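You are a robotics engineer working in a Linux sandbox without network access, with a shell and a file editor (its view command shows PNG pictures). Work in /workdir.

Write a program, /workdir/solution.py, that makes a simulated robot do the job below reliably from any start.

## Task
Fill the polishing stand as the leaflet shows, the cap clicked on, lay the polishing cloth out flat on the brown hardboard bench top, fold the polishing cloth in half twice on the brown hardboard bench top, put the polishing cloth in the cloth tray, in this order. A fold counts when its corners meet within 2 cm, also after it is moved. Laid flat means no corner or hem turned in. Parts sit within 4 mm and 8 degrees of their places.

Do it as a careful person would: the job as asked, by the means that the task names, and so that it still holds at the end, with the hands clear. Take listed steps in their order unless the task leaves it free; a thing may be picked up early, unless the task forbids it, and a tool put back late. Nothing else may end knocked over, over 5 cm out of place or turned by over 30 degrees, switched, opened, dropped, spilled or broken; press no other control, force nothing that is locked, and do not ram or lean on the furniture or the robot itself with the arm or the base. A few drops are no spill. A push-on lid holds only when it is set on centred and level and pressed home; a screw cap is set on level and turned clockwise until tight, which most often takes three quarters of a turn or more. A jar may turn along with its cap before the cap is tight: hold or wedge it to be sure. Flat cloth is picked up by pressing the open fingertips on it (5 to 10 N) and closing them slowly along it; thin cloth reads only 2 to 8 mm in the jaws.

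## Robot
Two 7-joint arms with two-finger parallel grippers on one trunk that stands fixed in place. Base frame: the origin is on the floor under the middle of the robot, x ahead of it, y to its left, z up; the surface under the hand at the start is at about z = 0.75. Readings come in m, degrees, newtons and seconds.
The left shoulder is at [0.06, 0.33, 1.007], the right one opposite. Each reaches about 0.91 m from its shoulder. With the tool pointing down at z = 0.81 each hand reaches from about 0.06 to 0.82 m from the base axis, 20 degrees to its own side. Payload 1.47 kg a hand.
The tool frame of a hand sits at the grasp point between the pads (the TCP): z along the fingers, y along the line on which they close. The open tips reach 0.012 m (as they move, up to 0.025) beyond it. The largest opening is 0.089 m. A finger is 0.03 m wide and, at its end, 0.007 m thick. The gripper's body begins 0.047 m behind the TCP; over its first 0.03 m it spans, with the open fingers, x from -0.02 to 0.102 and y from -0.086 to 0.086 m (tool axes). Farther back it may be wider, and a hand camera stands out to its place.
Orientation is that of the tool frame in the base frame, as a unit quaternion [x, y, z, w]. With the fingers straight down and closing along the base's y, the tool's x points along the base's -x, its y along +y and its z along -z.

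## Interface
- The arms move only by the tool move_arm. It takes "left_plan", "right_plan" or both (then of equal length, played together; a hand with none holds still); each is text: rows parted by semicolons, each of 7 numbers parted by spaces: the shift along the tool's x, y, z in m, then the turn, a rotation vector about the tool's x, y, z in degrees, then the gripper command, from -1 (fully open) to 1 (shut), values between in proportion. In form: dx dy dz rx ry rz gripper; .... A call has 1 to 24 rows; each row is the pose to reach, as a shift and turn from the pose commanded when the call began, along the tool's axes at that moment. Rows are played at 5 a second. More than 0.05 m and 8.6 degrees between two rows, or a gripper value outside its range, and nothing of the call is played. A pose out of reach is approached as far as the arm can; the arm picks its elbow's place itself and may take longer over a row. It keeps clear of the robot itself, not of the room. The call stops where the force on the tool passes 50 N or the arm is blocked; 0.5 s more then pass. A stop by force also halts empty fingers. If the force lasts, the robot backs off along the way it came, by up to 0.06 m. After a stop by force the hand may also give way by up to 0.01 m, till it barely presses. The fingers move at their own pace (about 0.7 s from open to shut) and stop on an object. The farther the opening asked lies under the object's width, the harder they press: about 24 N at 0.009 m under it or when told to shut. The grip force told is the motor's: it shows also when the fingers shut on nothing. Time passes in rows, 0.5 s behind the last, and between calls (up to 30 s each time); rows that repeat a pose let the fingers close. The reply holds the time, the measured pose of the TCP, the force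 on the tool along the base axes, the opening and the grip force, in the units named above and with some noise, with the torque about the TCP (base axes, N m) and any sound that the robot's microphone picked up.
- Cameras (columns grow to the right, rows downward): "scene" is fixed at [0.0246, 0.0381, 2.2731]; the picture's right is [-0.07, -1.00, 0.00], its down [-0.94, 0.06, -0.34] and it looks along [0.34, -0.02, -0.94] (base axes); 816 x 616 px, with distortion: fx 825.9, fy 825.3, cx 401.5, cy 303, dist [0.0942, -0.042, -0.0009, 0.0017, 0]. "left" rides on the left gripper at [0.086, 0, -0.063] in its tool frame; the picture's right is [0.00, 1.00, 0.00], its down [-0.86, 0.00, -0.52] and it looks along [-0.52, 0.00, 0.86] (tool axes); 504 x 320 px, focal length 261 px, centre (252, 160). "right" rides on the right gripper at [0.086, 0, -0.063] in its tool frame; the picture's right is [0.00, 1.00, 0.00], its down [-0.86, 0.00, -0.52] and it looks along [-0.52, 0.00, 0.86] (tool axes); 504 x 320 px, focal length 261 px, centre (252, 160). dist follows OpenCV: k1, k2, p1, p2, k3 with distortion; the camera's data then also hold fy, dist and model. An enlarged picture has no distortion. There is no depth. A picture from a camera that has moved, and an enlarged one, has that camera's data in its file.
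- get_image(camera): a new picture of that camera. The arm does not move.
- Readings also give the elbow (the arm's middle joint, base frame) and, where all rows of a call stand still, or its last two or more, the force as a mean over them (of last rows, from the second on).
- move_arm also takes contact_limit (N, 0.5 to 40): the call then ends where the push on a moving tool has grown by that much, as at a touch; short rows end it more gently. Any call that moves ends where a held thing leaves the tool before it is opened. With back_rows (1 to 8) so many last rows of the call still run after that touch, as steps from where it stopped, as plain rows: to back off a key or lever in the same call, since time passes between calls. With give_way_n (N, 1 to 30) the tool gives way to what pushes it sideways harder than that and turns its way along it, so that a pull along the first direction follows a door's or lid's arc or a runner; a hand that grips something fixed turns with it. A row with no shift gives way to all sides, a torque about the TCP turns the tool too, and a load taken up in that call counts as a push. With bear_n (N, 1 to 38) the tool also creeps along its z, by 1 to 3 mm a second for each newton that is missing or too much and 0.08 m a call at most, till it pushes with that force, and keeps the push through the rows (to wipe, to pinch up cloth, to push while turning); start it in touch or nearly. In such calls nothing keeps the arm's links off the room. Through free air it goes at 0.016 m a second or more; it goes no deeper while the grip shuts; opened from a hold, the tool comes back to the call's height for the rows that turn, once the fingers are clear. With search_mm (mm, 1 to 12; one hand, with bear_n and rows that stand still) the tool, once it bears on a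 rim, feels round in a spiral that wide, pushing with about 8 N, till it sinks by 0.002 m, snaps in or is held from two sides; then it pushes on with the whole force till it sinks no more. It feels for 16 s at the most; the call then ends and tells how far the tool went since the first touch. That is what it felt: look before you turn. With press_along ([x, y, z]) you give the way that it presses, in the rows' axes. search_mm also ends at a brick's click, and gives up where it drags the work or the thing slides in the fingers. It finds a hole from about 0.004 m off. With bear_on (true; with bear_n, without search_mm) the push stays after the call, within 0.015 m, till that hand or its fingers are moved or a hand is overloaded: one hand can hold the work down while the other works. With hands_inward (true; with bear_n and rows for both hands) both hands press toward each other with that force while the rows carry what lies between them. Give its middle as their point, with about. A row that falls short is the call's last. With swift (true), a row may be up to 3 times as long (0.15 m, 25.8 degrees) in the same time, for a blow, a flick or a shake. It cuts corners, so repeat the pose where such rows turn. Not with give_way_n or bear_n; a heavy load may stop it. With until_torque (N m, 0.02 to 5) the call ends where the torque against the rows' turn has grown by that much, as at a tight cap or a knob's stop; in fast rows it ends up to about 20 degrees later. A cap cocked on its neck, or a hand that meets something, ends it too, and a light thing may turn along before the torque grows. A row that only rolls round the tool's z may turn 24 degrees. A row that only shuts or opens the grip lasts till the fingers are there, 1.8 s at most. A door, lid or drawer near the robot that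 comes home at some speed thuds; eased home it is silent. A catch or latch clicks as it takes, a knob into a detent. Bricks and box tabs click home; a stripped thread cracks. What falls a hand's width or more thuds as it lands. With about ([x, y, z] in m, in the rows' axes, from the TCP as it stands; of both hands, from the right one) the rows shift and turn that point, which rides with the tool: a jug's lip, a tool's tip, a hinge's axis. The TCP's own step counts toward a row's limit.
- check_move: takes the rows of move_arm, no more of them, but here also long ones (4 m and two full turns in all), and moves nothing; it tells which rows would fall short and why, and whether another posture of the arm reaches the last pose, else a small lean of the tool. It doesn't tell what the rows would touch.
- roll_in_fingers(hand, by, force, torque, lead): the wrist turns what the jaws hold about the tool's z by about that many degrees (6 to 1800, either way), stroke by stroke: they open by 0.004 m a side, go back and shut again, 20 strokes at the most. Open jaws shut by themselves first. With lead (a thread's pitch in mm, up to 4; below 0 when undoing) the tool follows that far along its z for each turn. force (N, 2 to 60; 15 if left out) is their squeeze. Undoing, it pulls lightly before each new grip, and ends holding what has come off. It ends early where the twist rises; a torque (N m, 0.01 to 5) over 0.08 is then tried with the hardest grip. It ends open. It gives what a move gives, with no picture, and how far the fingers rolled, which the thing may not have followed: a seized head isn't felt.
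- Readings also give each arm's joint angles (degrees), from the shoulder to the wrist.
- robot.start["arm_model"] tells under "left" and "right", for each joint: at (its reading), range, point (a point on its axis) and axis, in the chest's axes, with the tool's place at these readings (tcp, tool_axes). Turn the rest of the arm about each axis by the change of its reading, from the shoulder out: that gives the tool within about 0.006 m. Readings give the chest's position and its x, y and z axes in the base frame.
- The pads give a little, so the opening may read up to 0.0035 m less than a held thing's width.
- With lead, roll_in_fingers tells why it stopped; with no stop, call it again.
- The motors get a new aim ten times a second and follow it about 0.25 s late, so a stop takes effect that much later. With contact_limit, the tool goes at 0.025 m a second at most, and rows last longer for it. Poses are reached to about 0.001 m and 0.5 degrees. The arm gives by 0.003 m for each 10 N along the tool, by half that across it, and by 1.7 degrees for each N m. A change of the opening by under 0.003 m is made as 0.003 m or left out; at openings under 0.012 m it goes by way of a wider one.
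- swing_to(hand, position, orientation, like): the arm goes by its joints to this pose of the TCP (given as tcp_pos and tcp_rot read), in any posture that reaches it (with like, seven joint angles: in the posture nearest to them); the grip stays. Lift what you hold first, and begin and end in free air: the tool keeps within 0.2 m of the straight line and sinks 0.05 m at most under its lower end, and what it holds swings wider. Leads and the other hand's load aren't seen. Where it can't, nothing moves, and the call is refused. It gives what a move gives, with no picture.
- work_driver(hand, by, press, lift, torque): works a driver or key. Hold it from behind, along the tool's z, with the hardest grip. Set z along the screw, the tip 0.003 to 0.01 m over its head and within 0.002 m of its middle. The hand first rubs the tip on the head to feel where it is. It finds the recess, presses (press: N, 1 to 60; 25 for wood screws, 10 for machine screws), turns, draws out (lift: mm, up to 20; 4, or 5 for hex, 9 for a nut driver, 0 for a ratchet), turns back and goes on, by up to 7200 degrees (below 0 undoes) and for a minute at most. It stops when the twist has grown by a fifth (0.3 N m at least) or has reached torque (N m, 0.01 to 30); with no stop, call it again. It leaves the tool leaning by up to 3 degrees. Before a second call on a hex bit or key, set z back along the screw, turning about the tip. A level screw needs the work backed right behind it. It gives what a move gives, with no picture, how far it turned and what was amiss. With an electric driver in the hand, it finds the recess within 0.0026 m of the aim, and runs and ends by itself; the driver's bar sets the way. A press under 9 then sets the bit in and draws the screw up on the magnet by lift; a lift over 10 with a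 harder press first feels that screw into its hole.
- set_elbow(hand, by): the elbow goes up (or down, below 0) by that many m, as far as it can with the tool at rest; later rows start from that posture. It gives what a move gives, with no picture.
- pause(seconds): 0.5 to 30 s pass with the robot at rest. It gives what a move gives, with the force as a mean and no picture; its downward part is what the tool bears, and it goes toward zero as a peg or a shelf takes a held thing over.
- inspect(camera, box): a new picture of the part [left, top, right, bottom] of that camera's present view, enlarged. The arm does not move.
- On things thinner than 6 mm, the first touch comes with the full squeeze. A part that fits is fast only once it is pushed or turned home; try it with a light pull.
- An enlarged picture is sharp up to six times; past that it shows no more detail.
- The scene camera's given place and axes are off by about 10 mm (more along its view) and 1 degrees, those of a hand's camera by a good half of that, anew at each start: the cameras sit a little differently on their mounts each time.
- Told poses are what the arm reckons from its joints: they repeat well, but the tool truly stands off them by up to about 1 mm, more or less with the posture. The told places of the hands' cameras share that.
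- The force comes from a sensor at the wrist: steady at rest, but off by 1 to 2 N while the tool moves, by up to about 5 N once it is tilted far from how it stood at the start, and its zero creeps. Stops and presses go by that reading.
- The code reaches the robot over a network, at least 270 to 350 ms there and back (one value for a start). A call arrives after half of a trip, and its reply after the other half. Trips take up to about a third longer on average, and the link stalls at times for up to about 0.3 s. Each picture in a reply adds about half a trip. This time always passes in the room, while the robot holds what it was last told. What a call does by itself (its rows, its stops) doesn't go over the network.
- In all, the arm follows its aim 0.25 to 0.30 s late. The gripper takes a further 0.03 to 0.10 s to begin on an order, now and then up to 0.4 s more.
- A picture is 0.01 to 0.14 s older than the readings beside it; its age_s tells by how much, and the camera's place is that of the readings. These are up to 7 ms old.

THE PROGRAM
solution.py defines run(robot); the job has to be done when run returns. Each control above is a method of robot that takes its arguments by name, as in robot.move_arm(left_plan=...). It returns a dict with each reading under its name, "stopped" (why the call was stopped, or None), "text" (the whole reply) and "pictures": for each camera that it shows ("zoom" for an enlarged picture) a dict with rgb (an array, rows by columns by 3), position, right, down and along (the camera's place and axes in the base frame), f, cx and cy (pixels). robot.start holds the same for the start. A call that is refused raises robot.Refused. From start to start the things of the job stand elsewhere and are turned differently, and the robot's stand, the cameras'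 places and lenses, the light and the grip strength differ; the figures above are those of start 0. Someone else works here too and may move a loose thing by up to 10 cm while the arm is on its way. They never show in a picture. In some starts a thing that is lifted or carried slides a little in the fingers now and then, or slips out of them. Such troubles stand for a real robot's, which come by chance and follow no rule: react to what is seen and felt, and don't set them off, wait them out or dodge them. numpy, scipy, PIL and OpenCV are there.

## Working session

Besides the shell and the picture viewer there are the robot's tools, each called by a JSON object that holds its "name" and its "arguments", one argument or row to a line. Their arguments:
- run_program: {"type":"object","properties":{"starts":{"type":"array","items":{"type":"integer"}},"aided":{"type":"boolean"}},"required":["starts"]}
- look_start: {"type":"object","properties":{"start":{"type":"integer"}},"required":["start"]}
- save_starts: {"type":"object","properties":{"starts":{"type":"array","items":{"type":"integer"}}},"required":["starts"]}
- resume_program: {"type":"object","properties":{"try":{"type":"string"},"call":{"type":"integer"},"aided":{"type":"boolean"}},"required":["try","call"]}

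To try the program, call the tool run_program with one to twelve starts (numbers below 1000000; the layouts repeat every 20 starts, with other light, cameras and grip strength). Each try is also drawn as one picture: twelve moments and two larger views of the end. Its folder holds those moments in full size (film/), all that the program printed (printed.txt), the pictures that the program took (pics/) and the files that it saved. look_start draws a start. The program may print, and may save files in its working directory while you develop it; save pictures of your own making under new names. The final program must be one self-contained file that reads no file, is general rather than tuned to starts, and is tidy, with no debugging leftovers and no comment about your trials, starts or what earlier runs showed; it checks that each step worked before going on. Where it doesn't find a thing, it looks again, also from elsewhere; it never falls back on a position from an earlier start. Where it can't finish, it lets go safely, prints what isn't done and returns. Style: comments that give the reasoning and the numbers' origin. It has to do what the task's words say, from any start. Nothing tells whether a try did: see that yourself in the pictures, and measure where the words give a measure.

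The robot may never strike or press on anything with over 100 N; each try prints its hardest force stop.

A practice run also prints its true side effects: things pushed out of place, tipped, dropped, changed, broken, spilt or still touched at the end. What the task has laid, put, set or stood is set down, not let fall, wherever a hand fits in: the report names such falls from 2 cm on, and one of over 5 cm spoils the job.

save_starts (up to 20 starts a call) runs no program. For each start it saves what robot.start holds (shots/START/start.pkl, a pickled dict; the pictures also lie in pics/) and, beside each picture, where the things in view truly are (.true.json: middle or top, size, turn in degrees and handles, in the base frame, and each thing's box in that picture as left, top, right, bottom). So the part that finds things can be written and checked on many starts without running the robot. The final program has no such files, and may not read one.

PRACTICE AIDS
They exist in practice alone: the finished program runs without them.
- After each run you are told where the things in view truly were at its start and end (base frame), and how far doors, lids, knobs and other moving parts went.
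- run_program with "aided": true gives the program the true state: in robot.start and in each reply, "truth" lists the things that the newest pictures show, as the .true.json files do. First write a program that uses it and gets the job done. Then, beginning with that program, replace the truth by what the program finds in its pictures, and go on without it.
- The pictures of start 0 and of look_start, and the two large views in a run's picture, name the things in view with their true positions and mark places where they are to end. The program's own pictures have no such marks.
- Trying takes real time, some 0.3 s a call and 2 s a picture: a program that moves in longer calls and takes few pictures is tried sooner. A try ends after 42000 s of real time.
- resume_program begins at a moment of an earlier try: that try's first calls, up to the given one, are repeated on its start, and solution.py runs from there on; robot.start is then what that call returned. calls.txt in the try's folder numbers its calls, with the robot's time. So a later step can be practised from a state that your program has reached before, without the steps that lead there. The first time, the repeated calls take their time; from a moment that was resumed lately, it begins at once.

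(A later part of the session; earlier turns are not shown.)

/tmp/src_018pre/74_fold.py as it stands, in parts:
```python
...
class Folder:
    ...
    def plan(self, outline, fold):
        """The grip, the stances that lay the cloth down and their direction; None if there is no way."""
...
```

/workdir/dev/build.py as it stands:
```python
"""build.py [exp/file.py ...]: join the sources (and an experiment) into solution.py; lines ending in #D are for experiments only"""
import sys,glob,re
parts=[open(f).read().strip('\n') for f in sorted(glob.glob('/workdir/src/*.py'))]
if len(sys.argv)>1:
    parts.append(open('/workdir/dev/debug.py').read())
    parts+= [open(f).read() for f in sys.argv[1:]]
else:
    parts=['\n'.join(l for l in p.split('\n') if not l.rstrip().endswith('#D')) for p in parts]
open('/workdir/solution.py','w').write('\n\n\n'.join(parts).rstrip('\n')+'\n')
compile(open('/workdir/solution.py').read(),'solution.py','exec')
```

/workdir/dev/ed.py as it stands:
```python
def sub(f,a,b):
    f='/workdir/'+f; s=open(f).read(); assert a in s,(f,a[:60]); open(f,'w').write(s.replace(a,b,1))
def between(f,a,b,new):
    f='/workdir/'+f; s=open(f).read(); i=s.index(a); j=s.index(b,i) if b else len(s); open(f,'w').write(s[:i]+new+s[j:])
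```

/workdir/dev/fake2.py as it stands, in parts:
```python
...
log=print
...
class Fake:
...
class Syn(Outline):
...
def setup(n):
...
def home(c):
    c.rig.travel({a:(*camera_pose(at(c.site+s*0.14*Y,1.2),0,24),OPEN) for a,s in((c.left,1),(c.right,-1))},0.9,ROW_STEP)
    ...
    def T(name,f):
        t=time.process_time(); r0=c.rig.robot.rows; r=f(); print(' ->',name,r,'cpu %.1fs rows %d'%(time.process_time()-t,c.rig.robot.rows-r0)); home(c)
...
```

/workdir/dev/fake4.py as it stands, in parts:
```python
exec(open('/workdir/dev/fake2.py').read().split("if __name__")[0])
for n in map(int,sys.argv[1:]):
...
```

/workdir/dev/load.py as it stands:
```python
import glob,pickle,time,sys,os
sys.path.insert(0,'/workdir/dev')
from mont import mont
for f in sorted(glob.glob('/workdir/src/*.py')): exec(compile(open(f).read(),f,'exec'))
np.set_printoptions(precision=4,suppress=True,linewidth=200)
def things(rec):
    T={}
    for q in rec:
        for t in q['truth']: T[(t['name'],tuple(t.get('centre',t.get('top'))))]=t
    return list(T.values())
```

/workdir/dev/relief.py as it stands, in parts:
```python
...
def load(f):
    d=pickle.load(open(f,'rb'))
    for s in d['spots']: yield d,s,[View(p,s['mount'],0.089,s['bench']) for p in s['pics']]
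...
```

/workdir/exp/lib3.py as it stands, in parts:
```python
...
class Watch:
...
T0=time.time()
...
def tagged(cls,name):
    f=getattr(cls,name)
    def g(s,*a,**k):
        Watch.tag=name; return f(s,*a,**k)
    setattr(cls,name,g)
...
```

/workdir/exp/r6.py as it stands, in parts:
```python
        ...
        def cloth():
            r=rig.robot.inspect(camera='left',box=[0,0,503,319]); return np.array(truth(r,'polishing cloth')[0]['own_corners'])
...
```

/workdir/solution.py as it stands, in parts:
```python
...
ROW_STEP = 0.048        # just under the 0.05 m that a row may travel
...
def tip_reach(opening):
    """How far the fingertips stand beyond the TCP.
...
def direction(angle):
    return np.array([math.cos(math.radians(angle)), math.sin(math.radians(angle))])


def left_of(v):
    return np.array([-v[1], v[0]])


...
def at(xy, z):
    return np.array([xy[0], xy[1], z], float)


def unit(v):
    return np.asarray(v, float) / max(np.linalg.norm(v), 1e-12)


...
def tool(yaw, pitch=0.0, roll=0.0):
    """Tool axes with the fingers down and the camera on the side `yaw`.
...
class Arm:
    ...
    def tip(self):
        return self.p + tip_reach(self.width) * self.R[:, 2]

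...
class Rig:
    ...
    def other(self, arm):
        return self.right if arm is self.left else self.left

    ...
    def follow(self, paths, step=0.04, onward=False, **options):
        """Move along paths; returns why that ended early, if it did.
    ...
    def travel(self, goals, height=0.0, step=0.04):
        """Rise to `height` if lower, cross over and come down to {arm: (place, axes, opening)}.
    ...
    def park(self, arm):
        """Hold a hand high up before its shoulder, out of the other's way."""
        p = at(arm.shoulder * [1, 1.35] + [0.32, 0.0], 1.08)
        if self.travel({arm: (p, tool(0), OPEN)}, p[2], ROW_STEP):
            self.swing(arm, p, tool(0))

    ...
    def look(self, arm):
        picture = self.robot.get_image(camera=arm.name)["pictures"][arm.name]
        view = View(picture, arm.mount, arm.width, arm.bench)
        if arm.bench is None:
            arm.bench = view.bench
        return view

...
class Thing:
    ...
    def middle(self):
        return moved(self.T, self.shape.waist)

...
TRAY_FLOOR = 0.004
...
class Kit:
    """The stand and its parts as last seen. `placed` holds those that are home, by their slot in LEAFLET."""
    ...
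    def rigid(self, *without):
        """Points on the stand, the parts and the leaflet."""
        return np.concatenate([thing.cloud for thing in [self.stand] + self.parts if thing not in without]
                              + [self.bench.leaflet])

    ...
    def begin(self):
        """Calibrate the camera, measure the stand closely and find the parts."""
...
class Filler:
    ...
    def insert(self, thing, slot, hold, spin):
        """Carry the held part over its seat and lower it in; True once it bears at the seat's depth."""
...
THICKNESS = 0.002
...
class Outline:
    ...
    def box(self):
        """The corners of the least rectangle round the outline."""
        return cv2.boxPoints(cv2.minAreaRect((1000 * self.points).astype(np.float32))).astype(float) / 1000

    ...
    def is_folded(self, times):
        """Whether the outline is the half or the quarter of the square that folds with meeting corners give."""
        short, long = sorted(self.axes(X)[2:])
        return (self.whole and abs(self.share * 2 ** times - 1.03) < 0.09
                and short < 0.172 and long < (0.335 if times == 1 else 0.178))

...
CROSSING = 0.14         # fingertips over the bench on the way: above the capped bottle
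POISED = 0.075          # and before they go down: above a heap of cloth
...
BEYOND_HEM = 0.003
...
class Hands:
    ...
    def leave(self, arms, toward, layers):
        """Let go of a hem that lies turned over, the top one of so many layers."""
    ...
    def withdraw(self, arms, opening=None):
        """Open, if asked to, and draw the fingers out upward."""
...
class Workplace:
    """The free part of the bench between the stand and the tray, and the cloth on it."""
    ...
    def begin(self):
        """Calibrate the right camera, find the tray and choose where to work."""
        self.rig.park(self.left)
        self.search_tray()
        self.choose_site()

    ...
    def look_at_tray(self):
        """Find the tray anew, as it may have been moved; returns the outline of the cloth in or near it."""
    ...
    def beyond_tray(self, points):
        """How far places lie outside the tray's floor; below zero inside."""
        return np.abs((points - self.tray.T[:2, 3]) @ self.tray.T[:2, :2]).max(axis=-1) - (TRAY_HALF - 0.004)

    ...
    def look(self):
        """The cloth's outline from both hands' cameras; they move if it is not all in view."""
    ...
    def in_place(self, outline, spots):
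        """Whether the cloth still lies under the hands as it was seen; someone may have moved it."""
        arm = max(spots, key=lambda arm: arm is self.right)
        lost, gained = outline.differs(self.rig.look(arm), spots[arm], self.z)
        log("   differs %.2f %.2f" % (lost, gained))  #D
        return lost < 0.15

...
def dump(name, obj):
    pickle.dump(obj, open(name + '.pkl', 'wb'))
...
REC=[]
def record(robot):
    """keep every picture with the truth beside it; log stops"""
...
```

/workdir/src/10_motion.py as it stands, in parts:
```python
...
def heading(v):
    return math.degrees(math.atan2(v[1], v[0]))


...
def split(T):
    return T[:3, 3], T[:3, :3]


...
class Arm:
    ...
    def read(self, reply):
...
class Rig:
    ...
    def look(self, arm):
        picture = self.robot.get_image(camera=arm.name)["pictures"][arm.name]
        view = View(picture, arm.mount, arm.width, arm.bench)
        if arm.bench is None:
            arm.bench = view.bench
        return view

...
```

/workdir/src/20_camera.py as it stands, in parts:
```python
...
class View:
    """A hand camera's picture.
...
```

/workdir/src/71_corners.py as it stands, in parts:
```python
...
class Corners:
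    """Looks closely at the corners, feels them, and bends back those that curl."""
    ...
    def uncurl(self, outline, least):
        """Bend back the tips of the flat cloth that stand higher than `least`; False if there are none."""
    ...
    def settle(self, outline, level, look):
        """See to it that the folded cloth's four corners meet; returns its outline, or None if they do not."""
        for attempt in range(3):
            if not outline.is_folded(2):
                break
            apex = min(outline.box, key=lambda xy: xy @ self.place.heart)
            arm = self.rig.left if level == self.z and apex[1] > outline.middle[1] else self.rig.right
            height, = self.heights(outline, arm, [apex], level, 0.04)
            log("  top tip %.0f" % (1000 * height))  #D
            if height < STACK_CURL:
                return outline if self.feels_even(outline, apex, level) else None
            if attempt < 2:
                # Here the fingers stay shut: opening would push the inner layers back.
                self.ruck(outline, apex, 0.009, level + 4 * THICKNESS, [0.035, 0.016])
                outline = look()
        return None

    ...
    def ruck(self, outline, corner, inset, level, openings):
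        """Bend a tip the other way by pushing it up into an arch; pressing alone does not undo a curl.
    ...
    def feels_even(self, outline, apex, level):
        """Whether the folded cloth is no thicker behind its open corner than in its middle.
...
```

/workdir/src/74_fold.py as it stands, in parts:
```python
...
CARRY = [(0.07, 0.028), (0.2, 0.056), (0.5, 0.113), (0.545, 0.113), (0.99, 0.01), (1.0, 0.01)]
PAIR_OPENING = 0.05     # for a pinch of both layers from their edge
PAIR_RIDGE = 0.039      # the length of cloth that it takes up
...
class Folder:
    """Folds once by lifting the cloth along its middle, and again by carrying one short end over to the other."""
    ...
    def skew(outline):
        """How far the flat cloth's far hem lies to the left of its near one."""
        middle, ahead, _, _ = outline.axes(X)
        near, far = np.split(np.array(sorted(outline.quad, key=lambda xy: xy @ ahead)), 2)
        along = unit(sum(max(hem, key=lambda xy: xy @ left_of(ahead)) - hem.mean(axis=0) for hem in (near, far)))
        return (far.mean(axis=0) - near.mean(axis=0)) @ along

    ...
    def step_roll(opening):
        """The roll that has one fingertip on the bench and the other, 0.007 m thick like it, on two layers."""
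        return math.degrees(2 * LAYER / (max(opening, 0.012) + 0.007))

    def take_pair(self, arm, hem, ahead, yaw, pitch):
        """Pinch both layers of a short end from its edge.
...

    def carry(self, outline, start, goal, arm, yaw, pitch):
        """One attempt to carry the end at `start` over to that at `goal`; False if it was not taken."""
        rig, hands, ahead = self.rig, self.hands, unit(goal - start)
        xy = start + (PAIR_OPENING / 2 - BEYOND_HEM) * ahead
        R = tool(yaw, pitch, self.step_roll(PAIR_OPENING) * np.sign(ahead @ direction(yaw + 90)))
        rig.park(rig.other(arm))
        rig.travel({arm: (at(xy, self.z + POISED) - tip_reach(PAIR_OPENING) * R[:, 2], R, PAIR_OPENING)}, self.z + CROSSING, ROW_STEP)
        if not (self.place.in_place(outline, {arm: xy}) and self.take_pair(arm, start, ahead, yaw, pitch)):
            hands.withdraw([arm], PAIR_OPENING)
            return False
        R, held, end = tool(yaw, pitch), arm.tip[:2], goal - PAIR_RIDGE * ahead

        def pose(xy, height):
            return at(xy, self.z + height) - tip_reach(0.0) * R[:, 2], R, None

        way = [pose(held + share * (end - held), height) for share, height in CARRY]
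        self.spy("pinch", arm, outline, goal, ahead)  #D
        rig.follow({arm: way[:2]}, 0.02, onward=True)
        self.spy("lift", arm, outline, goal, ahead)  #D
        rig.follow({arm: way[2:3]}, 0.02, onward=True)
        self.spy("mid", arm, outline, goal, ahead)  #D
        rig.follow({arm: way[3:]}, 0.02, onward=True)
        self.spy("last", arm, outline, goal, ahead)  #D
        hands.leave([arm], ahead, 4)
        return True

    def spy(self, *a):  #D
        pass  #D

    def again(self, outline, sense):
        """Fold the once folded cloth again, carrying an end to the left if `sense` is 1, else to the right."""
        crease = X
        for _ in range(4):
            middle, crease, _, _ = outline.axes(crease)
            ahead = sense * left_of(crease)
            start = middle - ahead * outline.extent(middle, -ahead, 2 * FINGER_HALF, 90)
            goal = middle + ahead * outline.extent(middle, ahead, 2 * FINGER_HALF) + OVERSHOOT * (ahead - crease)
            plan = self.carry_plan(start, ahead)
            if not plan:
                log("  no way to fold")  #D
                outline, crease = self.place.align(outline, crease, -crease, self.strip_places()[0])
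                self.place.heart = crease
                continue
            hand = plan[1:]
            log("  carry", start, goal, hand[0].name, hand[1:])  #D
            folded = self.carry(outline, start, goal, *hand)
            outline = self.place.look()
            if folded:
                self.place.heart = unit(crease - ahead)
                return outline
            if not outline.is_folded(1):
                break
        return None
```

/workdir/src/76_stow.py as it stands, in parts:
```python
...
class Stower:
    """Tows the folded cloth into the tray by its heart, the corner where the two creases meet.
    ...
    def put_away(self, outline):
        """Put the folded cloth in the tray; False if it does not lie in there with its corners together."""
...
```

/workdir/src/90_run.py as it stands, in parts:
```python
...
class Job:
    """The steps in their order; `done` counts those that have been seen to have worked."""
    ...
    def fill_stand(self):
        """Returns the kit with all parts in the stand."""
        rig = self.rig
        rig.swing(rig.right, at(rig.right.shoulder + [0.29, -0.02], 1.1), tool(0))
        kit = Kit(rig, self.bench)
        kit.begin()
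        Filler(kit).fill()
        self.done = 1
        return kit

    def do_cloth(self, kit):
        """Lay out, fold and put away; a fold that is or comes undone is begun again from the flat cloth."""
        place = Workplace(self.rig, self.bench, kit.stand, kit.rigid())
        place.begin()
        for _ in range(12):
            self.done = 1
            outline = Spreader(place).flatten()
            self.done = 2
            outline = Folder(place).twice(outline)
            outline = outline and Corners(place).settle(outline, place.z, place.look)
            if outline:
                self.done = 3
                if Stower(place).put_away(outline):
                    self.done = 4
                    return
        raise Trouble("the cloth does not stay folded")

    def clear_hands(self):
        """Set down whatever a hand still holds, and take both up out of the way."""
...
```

```bash
cd /workdir; python3 - <<'E'
import sys; sys.path.insert(0,'/workdir/dev')
from ed import *
sub('src/71_corners.py',"            arm = self.rig.left if level == self.z and apex[1] > outline.middle[1] else self.rig.right\n","            arm = min(self.rig.arms, key=lambda arm: math.dist(arm.p[:2], apex))\n")
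between('src/74_fold.py','    def carry(','    def spy(','''    def reach_pair(self, outline, arm, hem, ahead, yaw, pitch):
        """Go over a short end; False if the cloth is not there."""
        xy = hem + (PAIR_OPENING / 2 - BEYOND_HEM) * ahead
        R = tool(yaw, pitch, self.step_roll(PAIR_OPENING) * np.sign(ahead @ direction(yaw + 90)))
        self.rig.park(self.rig.other(arm))
        self.rig.travel({arm: (at(xy, self.z + POISED) - tip_reach(PAIR_OPENING) * R[:, 2], R, PAIR_OPENING)},
                        self.z + CROSSING, ROW_STEP)
        return self.place.in_place(outline, {arm: xy})

    def carry(self, arm, R, goal, ahead):
        """Carry the pinched end over and lay its hem on `goal`."""
        held, end = arm.tip[:2], goal - PAIR_RIDGE * ahead
        way = [(at(held + share * (end - held), self.z + height) - tip_reach(0.0) * R[:, 2], R, None) for share, height in CARRY]
        for part in (way[:2], way[2:3], way[3:]):
            self.rig.follow({arm: part}, 0.02, onward=True)
            log("   carrying w %.1f" % (1000 * arm.width))  #D
        self.hands.leave([arm], ahead, 4)

''')
between('src/74_fold.py','    def spy(','    def again(','')
between('src/74_fold.py','            hand = plan[1:]',None,'''            _, arm, yaw, pitch = plan
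            log("  carry", start, goal, arm.name, yaw, pitch)  #D
            if self.reach_pair(outline, arm, start, ahead, yaw, pitch):
                if not self.take_pair(arm, start, ahead, yaw, pitch):
                    self.hands.withdraw([arm], PAIR_OPENING)
                    break
                self.carry(arm, tool(yaw, pitch), goal, ahead)
                self.place.heart = unit(crease - ahead)
                return self.place.look()
            outline = self.place.look()
            if not outline.is_folded(1):
                break
        return None
''')
between('src/90_run.py','    def do_cloth(','        for _ in range(12)','''    def do_cloth(self, place):
        """Lay out, fold and put away; a fold that is or comes undone is begun again from the flat cloth."""
''')
sub('src/90_run.py','''        """Returns the kit with all parts in the stand."""''','''        """Returns the cloth's place of work beside the filled stand."""''')
sub('src/90_run.py','''        self.done = 1
        return kit
''','''        self.done = 1
        place = Workplace(rig, self.bench, kit.stand, kit.rigid())
        place.begin()
        return place
''')
E
cat > exp/w3.py <<'E'
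class Late(Exception): pass
LIMIT=95
def gaps(C): return np.sort(spatial.distance.pdist(C))*1000
_watch=watch
def watch(s,o):
    tag=Watch.tag; _watch(s,o); Watch.o=o
    if Watch.C is not None and o.share<0.62 and (tag in('drape','carry','swivel','stow','ruck','feels_even')):
        Watch.gap=gaps(Watch.C)[-1]; apex=min(o.box,key=lambda xy:np.linalg.norm(xy-Watch.C[:,:2].mean(0))); out=unit(apex-o.box.mean(0))
        log('  GAPS',tag,'#%d'%Watch.n,'half',o.is_folded(1),'quarter',o.is_folded(2),gaps(Watch.C).round(),'xy %.0f'%gaps(Watch.C[:,:2])[-1],
            *['(%.0f %.0f %.0f)'%(1000*(q[:2]-apex)@out,1000*(q[:2]-apex)@left_of(out),1000*(q[2]-s.z)) for q in Watch.C if o.share<0.35])
    if (time.time()-T0)/60>LIMIT and tag in('spread','gather','pull','brush'): raise Late()
    return o
def watched_tray(s):
    o=_lat(s)
    if Watch.tag in('stow','ruck') or Watch.force: watch(s,o); log('  beyond tray %.1f'%(1000*s.beyond_tray(o.points).max()))
    return o
Watch.force=False
Workplace.look_at_tray=watched_tray
tagged(Corners,'ruck')
def keep(s,o,arm,corners,views):
    out=[dict(xy=xy,arm=arm.name,mount=arm.mount,bench=arm.bench,pics=[dict(rgb=v.rgb,f=v.f,cx=v.centre[0],cy=v.centre[1],position=v.told_place,right=v.told_axes[:,0],down=v.told_axes[:,1],along=v.told_axes[:,2]) for v in vs]) for xy,vs in zip(corners,zip(*views))]
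    if o.share<0.4: dump('rel_%02d_stack'%Watch.n,dict(spots=out,z=s.z,C=Watch.C,box=o.box,points=o.points,middle=o.box.mean(0)))
Corners.spy=keep
_twice=Folder.twice
def twice(s,o):
    log('FLAT t=%.0f skew %.1f'%(s.rig.reply['clock'],1000*s.skew(o)),'call',s.rig.robot.n); return _twice(s,o)
Folder.twice=twice
_settle=Corners.settle
def settle(s,o,level,look):
    r=_settle(s,o,level,look); log('SETTLED' if r else 'REJECTED','tray' if level>s.z else 'stack','GAP %.0f'%Watch.gap,'#%d'%Watch.n,'call',s.rig.robot.n); return r
Corners.settle=settle
def true_parts(tag):
    seen={}
    for q in REC[-10:]:
        for t in q['truth']:
            if any(w in t['name'] for w in('bar','wheel','alloy','cap')): seen[t['name'],tuple(t['centre'])]=t
    log('  TRUTH',tag,[(t['name'][-5:],t['centre'],t.get('tilt')) for t in seen.values() if t.get('tilt',0)>3 or t['foot_top_z'][0]<0.756])
def spoil(c):
    """turn an inner corner in on purpose, and feel again"""
    o=Watch.o; k=Corners(c); level=c.z+TRAY_FLOOR; apex=min(o.box,key=lambda xy:xy@c.heart)
    k.ruck(o,apex,0.008,level+4*THICKNESS,[0.045,0.015,0.045]); o=c.look_at_tray(); apex=min(o.box,key=lambda xy:xy@c.heart)
    log('SPOILED even',k.feels_even(o,apex,level))
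def run(robot):
    import traceback
    job=Job(record(robot)); rig=job.rig; Watch.gap=0
    _s=Kit.survey
    def survey(s,turned):
        log('SURVEY t=%.0f'%rig.reply['clock']); _s(s,turned); true_parts('survey'); dump('rec',REC)
    Kit.survey=survey
    try:
        c=job.fill_stand(); log('FILLED t=%.0f r=%.0f'%(rig.reply['clock'],(time.time()-T0)/60)); dump('rec',REC)
        while True:
            job.do_cloth(c); Watch.force=True; Watch.tag='stow'; c.look_at_tray(); Watch.force=False
            log('DONE t=%.0f r=%.0f GAP %.0f'%(rig.reply['clock'],(time.time()-T0)/60,Watch.gap))
            if (time.time()-T0)/60>LIMIT: break
            spoil(c)
            if (time.time()-T0)/60>LIMIT-25: break
    except Exception:
        log(traceback.format_exc())
    job.clear_hands()
    log('end',job.done,rig.reply['clock'],'cpu %.0f real %.0f'%(time.process_time(),(time.time()-T0)/60)); dump('rec',REC)
E
python3 dev/build.py exp/lib3.py exp/w3.py; python3 -m pyflakes solution.py 2>/dev/null | head; sed -n '/def again/,$p' src/74_fold.py; cat dev/fake2.py | head -50
```

```text
    def again(self, outline, sense):
        """Fold the once folded cloth again, carrying an end to the left if `sense` is 1, else to the right."""
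        crease = X
        for _ in range(4):
            middle, crease, _, _ = outline.axes(crease)
            ahead = sense * left_of(crease)
            start = middle - ahead * outline.extent(middle, -ahead, 2 * FINGER_HALF, 90)
            goal = middle + ahead * outline.extent(middle, ahead, 2 * FINGER_HALF) + OVERSHOOT * (ahead - crease)
            plan = self.carry_plan(start, ahead)
            if not plan:
                log("  no way to fold")  #D
                outline, crease = self.place.align(outline, crease, -crease, self.strip_places()[0])
                self.place.heart = crease
                continue
            _, arm, yaw, pitch = plan
            log("  carry", start, goal, arm.name, yaw, pitch)  #D
            if self.reach_pair(outline, arm, start, ahead, yaw, pitch):
                if not self.take_pair(arm, start, ahead, yaw, pitch):
                    self.hands.withdraw([arm], PAIR_OPENING)
                    break
                self.carry(arm, tool(yaw, pitch), goal, ahead)
                self.place.heart = unit(crease - ahead)
                return self.place.look()
            outline = self.place.look()
            if not outline.is_folded(1):
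                break
        return None
"""kinematic dry run with a synthetic cloth outline: checks planning for every layout"""
import sys,os,pickle,time
exec(open('/workdir/dev/load.py').read())
log=print
from scipy.spatial.transform import Rotation as Ro
class Fake:
    class Refused(Exception): pass
    def __init__(s,n):
        s.start=pickle.load(open('/workdir/shots/%d/start.pkl'%n,'rb')); s.s=dict(s.start); s.s.update(stopped=None,text=''); s.rows=0
    def move_arm(s,**k):
        for a in('left','right'):
            if a+'_plan' in k:
                rows=np.array([[float(x) for x in r.split()] for r in k[a+'_plan'].split(';')]); prev=np.zeros(7)
                for r in rows:
                    assert np.linalg.norm(r[:3]-prev[:3])<=0.05 and np.degrees((Ro.from_rotvec(np.radians(r[3:6]))*Ro.from_rotvec(np.radians(prev[3:6])).inv()).magnitude())<=8.6 and abs(r[6])<=1,(r,prev); prev=r
                R=Ro.from_quat(s.s[a+'_tcp_rot']); s.s[a+'_tcp_pos']=s.s[a+'_tcp_pos']+R.apply(r[:3]); s.s[a+'_tcp_rot']=(R*Ro.from_rotvec(np.radians(r[3:6]))).as_quat()
                s.s[a+'_width']=max(0.0065,(1-r[6])/2*0.089)
        s.rows+=len(rows)+4
        return dict(s.s)
class Syn(Outline):
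    def __init__(o,c,hx,hy,yaw):
        ch=Chart(c-0.4,c+0.4,0.001); P=c+rectangle([0,0],hx,hy,0)[:,:2]@turn(UP,yaw)[:2,:2].T
        class V:
            clear=1.0
            def mask(v,k): return 0.0
            def sample(v,im,pts):
                m=cv2.fillConvexPoly(np.zeros(ch.shape,np.float32),(ch.pixel(P)*16).round().astype(np.int32),1,shift=4)
                v.k=getattr(v,'k',0)+1
                return np.ones(ch.shape,np.float32) if v.k==1 else 1-m
        Outline.__init__(o,[V()],ch,0.75)
def setup(n):
    b,t,_=pickle.load(open('/workdir/dev/layouts.pkl','rb'))[n]; b=np.array(b[:2])
    rig=Rig(Fake(n)); bench=Bench(); P=bench.chart.points(0)
    bench.top=((np.abs(P[...,0]-b[0])<0.37)&(np.abs(P[...,1]-b[1])<0.64)).astype(np.uint8); bench.inland=cv2.distanceTransform(np.pad(bench.top,1),cv2.DIST_L2,5)[1:-1,1:-1]*0.002
    stand=Thing(STAND,frame(at(b+[-0.065,0.335],0.75)))
    leaf=np.array([at(b+[0.06+h/2,y],0.75+h) for y in np.linspace(0.07,0.52,45) for h in np.arange(0,0.27,0.01)])
    bench.leaflet=leaf; c=Workplace(rig,bench,stand,np.concatenate([stand.cloud,moved(stand.T@frame(at(RING,0.02)),BOTTLE.cloud),leaf]))
    global find_fixture
    find_fixture=lambda *a:(frame(at(t['centre'],0.75),turn(UP,t['yaw'])),1.0)
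    c.find_tray([]); c.choose_site(); c.in_place=lambda *a:True
    return c
def home(c):
    c.rig.travel({a:(*camera_pose(at(c.site+s*0.14*Y,1.2),0,24),OPEN) for a,s in((c.left,1),(c.right,-1))},0.9,ROW_STEP)
if __name__=='__main__':
  for n in map(int,sys.argv[1:]):
    print('=====',n); c=setup(n); home(c); o=Syn(c.site,0.156,0.156,3); sp=Spreader(c); fo=Folder(c); st=Stower(c)
    def T(name,f):
        t=time.process_time(); r0=c.rig.robot.rows; r=f(); print(' ->',name,r,'cpu %.1fs rows %d'%(time.process_time()-t,c.rig.robot.rows-r0)); home(c)
    for spoil in (-1,1):
        sp.spoiled=[c.site+[spoil*0.156,y] for y in(-0.156,0.156)]; T('spread',lambda:sp.spread(o,False))
```

```bash
cd /workdir; cat > dev/fake5.py <<'E'
exec(open('/workdir/dev/fake2.py').read().split("if __name__")[0])
import random
F=sorted(glob.glob('/workdir/runs/103_start14[01]/rel_*.pkl'))
for f in F[:6]:
    d=pickle.load(open(f,'rb'))
    for s in d['spots']:
        views=[View(p,s['mount'],0.089,s['bench']) for p in s['pics']]; t=time.process_time()
        h=tip_height(views,s['xy'],unit(s['xy']-d['middle']),d['z'],0.014 if 'flat' in f or 'ruck' in f else 0.04)
        print(f[-16:],'%.0f'%(1000*h),[round(1000*q[2]-750) for q in d['C'] if np.linalg.norm(q[:2]-s['xy'])<0.06],'%.2f'%(time.process_time()-t))
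Fake.pause=lambda s,**k:dict(s.s)
Fake.inspect=lambda s,**k:dict(pictures=dict(zoom=s.start['pictures']['left']))
for n in (0,7):
    c=setup(n); home(c); k=Corners(c); o=Syn(c.site,0.156,0.156,3); q=Syn(c.site,0.082,0.082,3); h=Syn(c.site-[0.03,0],0.079,0.156,2)
    tip_height=lambda *a:random.choice([0.003,0.02])
    print(k.uncurl(o,0.008)); home(c)
    seq=[h,q]; c.look=lambda:(home(c),seq.pop(0) if seq else q)[1]
    print(Folder(c).twice(o),c.heart); print(k.settle(q,c.z,c.look))
    t=Syn(c.tray.T[:2,3],0.082,0.082,heading(c.tray.T[:,0])); c.look_at_tray=lambda:t; print(Stower(c).put_away(q),c.heart)
E
python3 dev/fake5.py 2>&1 | cut -c1-120 | tail -90
```

```text
/rel_10_flat.pkl 2 [1] 0.23
/rel_10_flat.pkl 1 [1] 0.22
/rel_10_flat.pkl 4 [1] 0.22
/rel_10_flat.pkl 4 [3] 0.22
/rel_11_half.pkl 8 [1, 1] 0.22
/rel_11_half.pkl 8 [6, 2] 0.22
rel_12_stack.pkl 15 [2, 1, 11, 13] 0.22
rel_13_stack.pkl 10 [2, 1, 8, 9] 0.21
/rel_15_tray.pkl 17 [7, 5, 13, 16] 0.21
/rel_26_flat.pkl 20 [19] 0.22
/rel_26_flat.pkl 2 [1] 0.23
/rel_26_flat.pkl 20 [18] 0.22
/rel_26_flat.pkl 5 [3] 0.22
tray [ 0.58  -0.373] -126.0 1.0
site [0.505 0.005] [ 0.01  -0.005] -0.07011827350388994
  tips left [148. 164.] 3 [-164.  148.] 3
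  tips right [ 164. -148.] 3 [-148. -164.] 20
  ruck right [ 0.3574 -0.159 ]
True
  drape to [-0.06  0.  ] [-86.1804  93.8196] [0. 0.]
   landed l h 12.0 F 0 r h 12.0 F 0
   pinch l w 6.5 r w 6.5
  carry [ 0.4805 -0.1513] [0.4659 0.1642] right 1.997878322792058 0
   pinch lever 0 trim 0.0 F 0.0
   pinch w 6.5
   carrying w 6.5
   carrying w 6.5
   carrying w 6.5
<__main__.Syn object at 0x7fc084f40cd0> [ 0.7313 -0.682 ]
  top tip 3
   felt 9.00 F 0.0   9.00 F 0.0 pitch 0
   felt 9.00 F 0.0   9.00 F 0.0 pitch 0
   felt 9.00 F 0.0   9.00 F 0.0 pitch 0
<__main__.Syn object at 0x7fc084f40cd0>
   swivelled left -37 [0. 0.] None [0. 0. 0.]
   swivelled left -37 [0. 0.] None [0. 0. 0.]
   swivelled left -37 [0. 0.] None [0. 0. 0.]
   swivelled left -37 [0. 0.] None [0. 0. 0.]
  stow spin 0 pitch 0 turn -53
   tent w 6.5
  top tip 20
  ruck right [ 0.5618 -0.2576]
  top tip 3
   felt 9.00 F 0.0   9.00 F 0.0 pitch 0
   felt 9.00 F 0.0   9.00 F 0.0 pitch 0
   felt 9.00 F 0.0   9.00 F 0.0 pitch 0
True [-0.0325 -0.9995]
tray [ 0.414 -0.181] -70.0 1.0
site [0.465 0.195] [ 0.02  -0.015] -0.0854530394357646
  tips left [148. 164.] 20 [-164.  148.] 3
  tips right [ 164. -148.] 3 [-148. -164.] 3
  ruck left [0.6127 0.359 ]
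True
  drape to [-0.02  0.  ] [-86.1804  93.8196] [0. 0.]
   landed l h 12.0 F 0 r h 12.0 F 0
   pinch l w 6.5 r w 6.5
  carry [0.4405 0.0387] [0.4259 0.3542] left 1.9978800801390761 0
   pinch lever 0 trim 0.0 F 0.0
   pinch w 6.5
   carrying w 6.5
   carrying w 6.5
   carrying w 6.5
<__main__.Syn object at 0x7fc085cda690> [ 0.7313 -0.682 ]
  top tip 20
  ruck left [0.3783 0.2731]
  top tip 3
   felt 9.00 F 0.0   9.00 F 0.0 pitch 0
   felt 9.00 F 0.0   9.00 F 0.0 pitch 0
   felt 9.00 F 0.0   9.00 F 0.0 pitch 0
<__main__.Syn object at 0x7fc085cda690>
   swivelled left -56 [0. 0.] None [0. 0. 0.]
   swivelled left 34 [0. 0.] None [0. 0. 0.]
   swivelled left 34 [0. 0.] None [0. 0. 0.]
   swivelled left 34 [0. 0.] None [0. 0. 0.]
  stow spin 180 pitch 0 turn 30
   tent w 6.5
  top tip 3
   felt 9.00 F 0.0   9.00 F 0.0 pitch 0
   felt 9.00 F 0.0   9.00 F 0.0 pitch 0
   felt 9.00 F 0.0   9.00 F 0.0 pitch 0
True [-0.1482 -0.989 ]
```

```bash
cd /workdir; cat >> exp/w3.py <<'E'
_even=Corners.feels_even
def even(s,o,apex,level):
    r=_even(s,o,apex,level); log('  EVEN',r,'GAP %.0f'%Watch.gap); return r or Watch.gap<=22
Corners.feels_even=even
E
python3 dev/build.py exp/lib3.py exp/w3.py
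```

```text
(no output)
```

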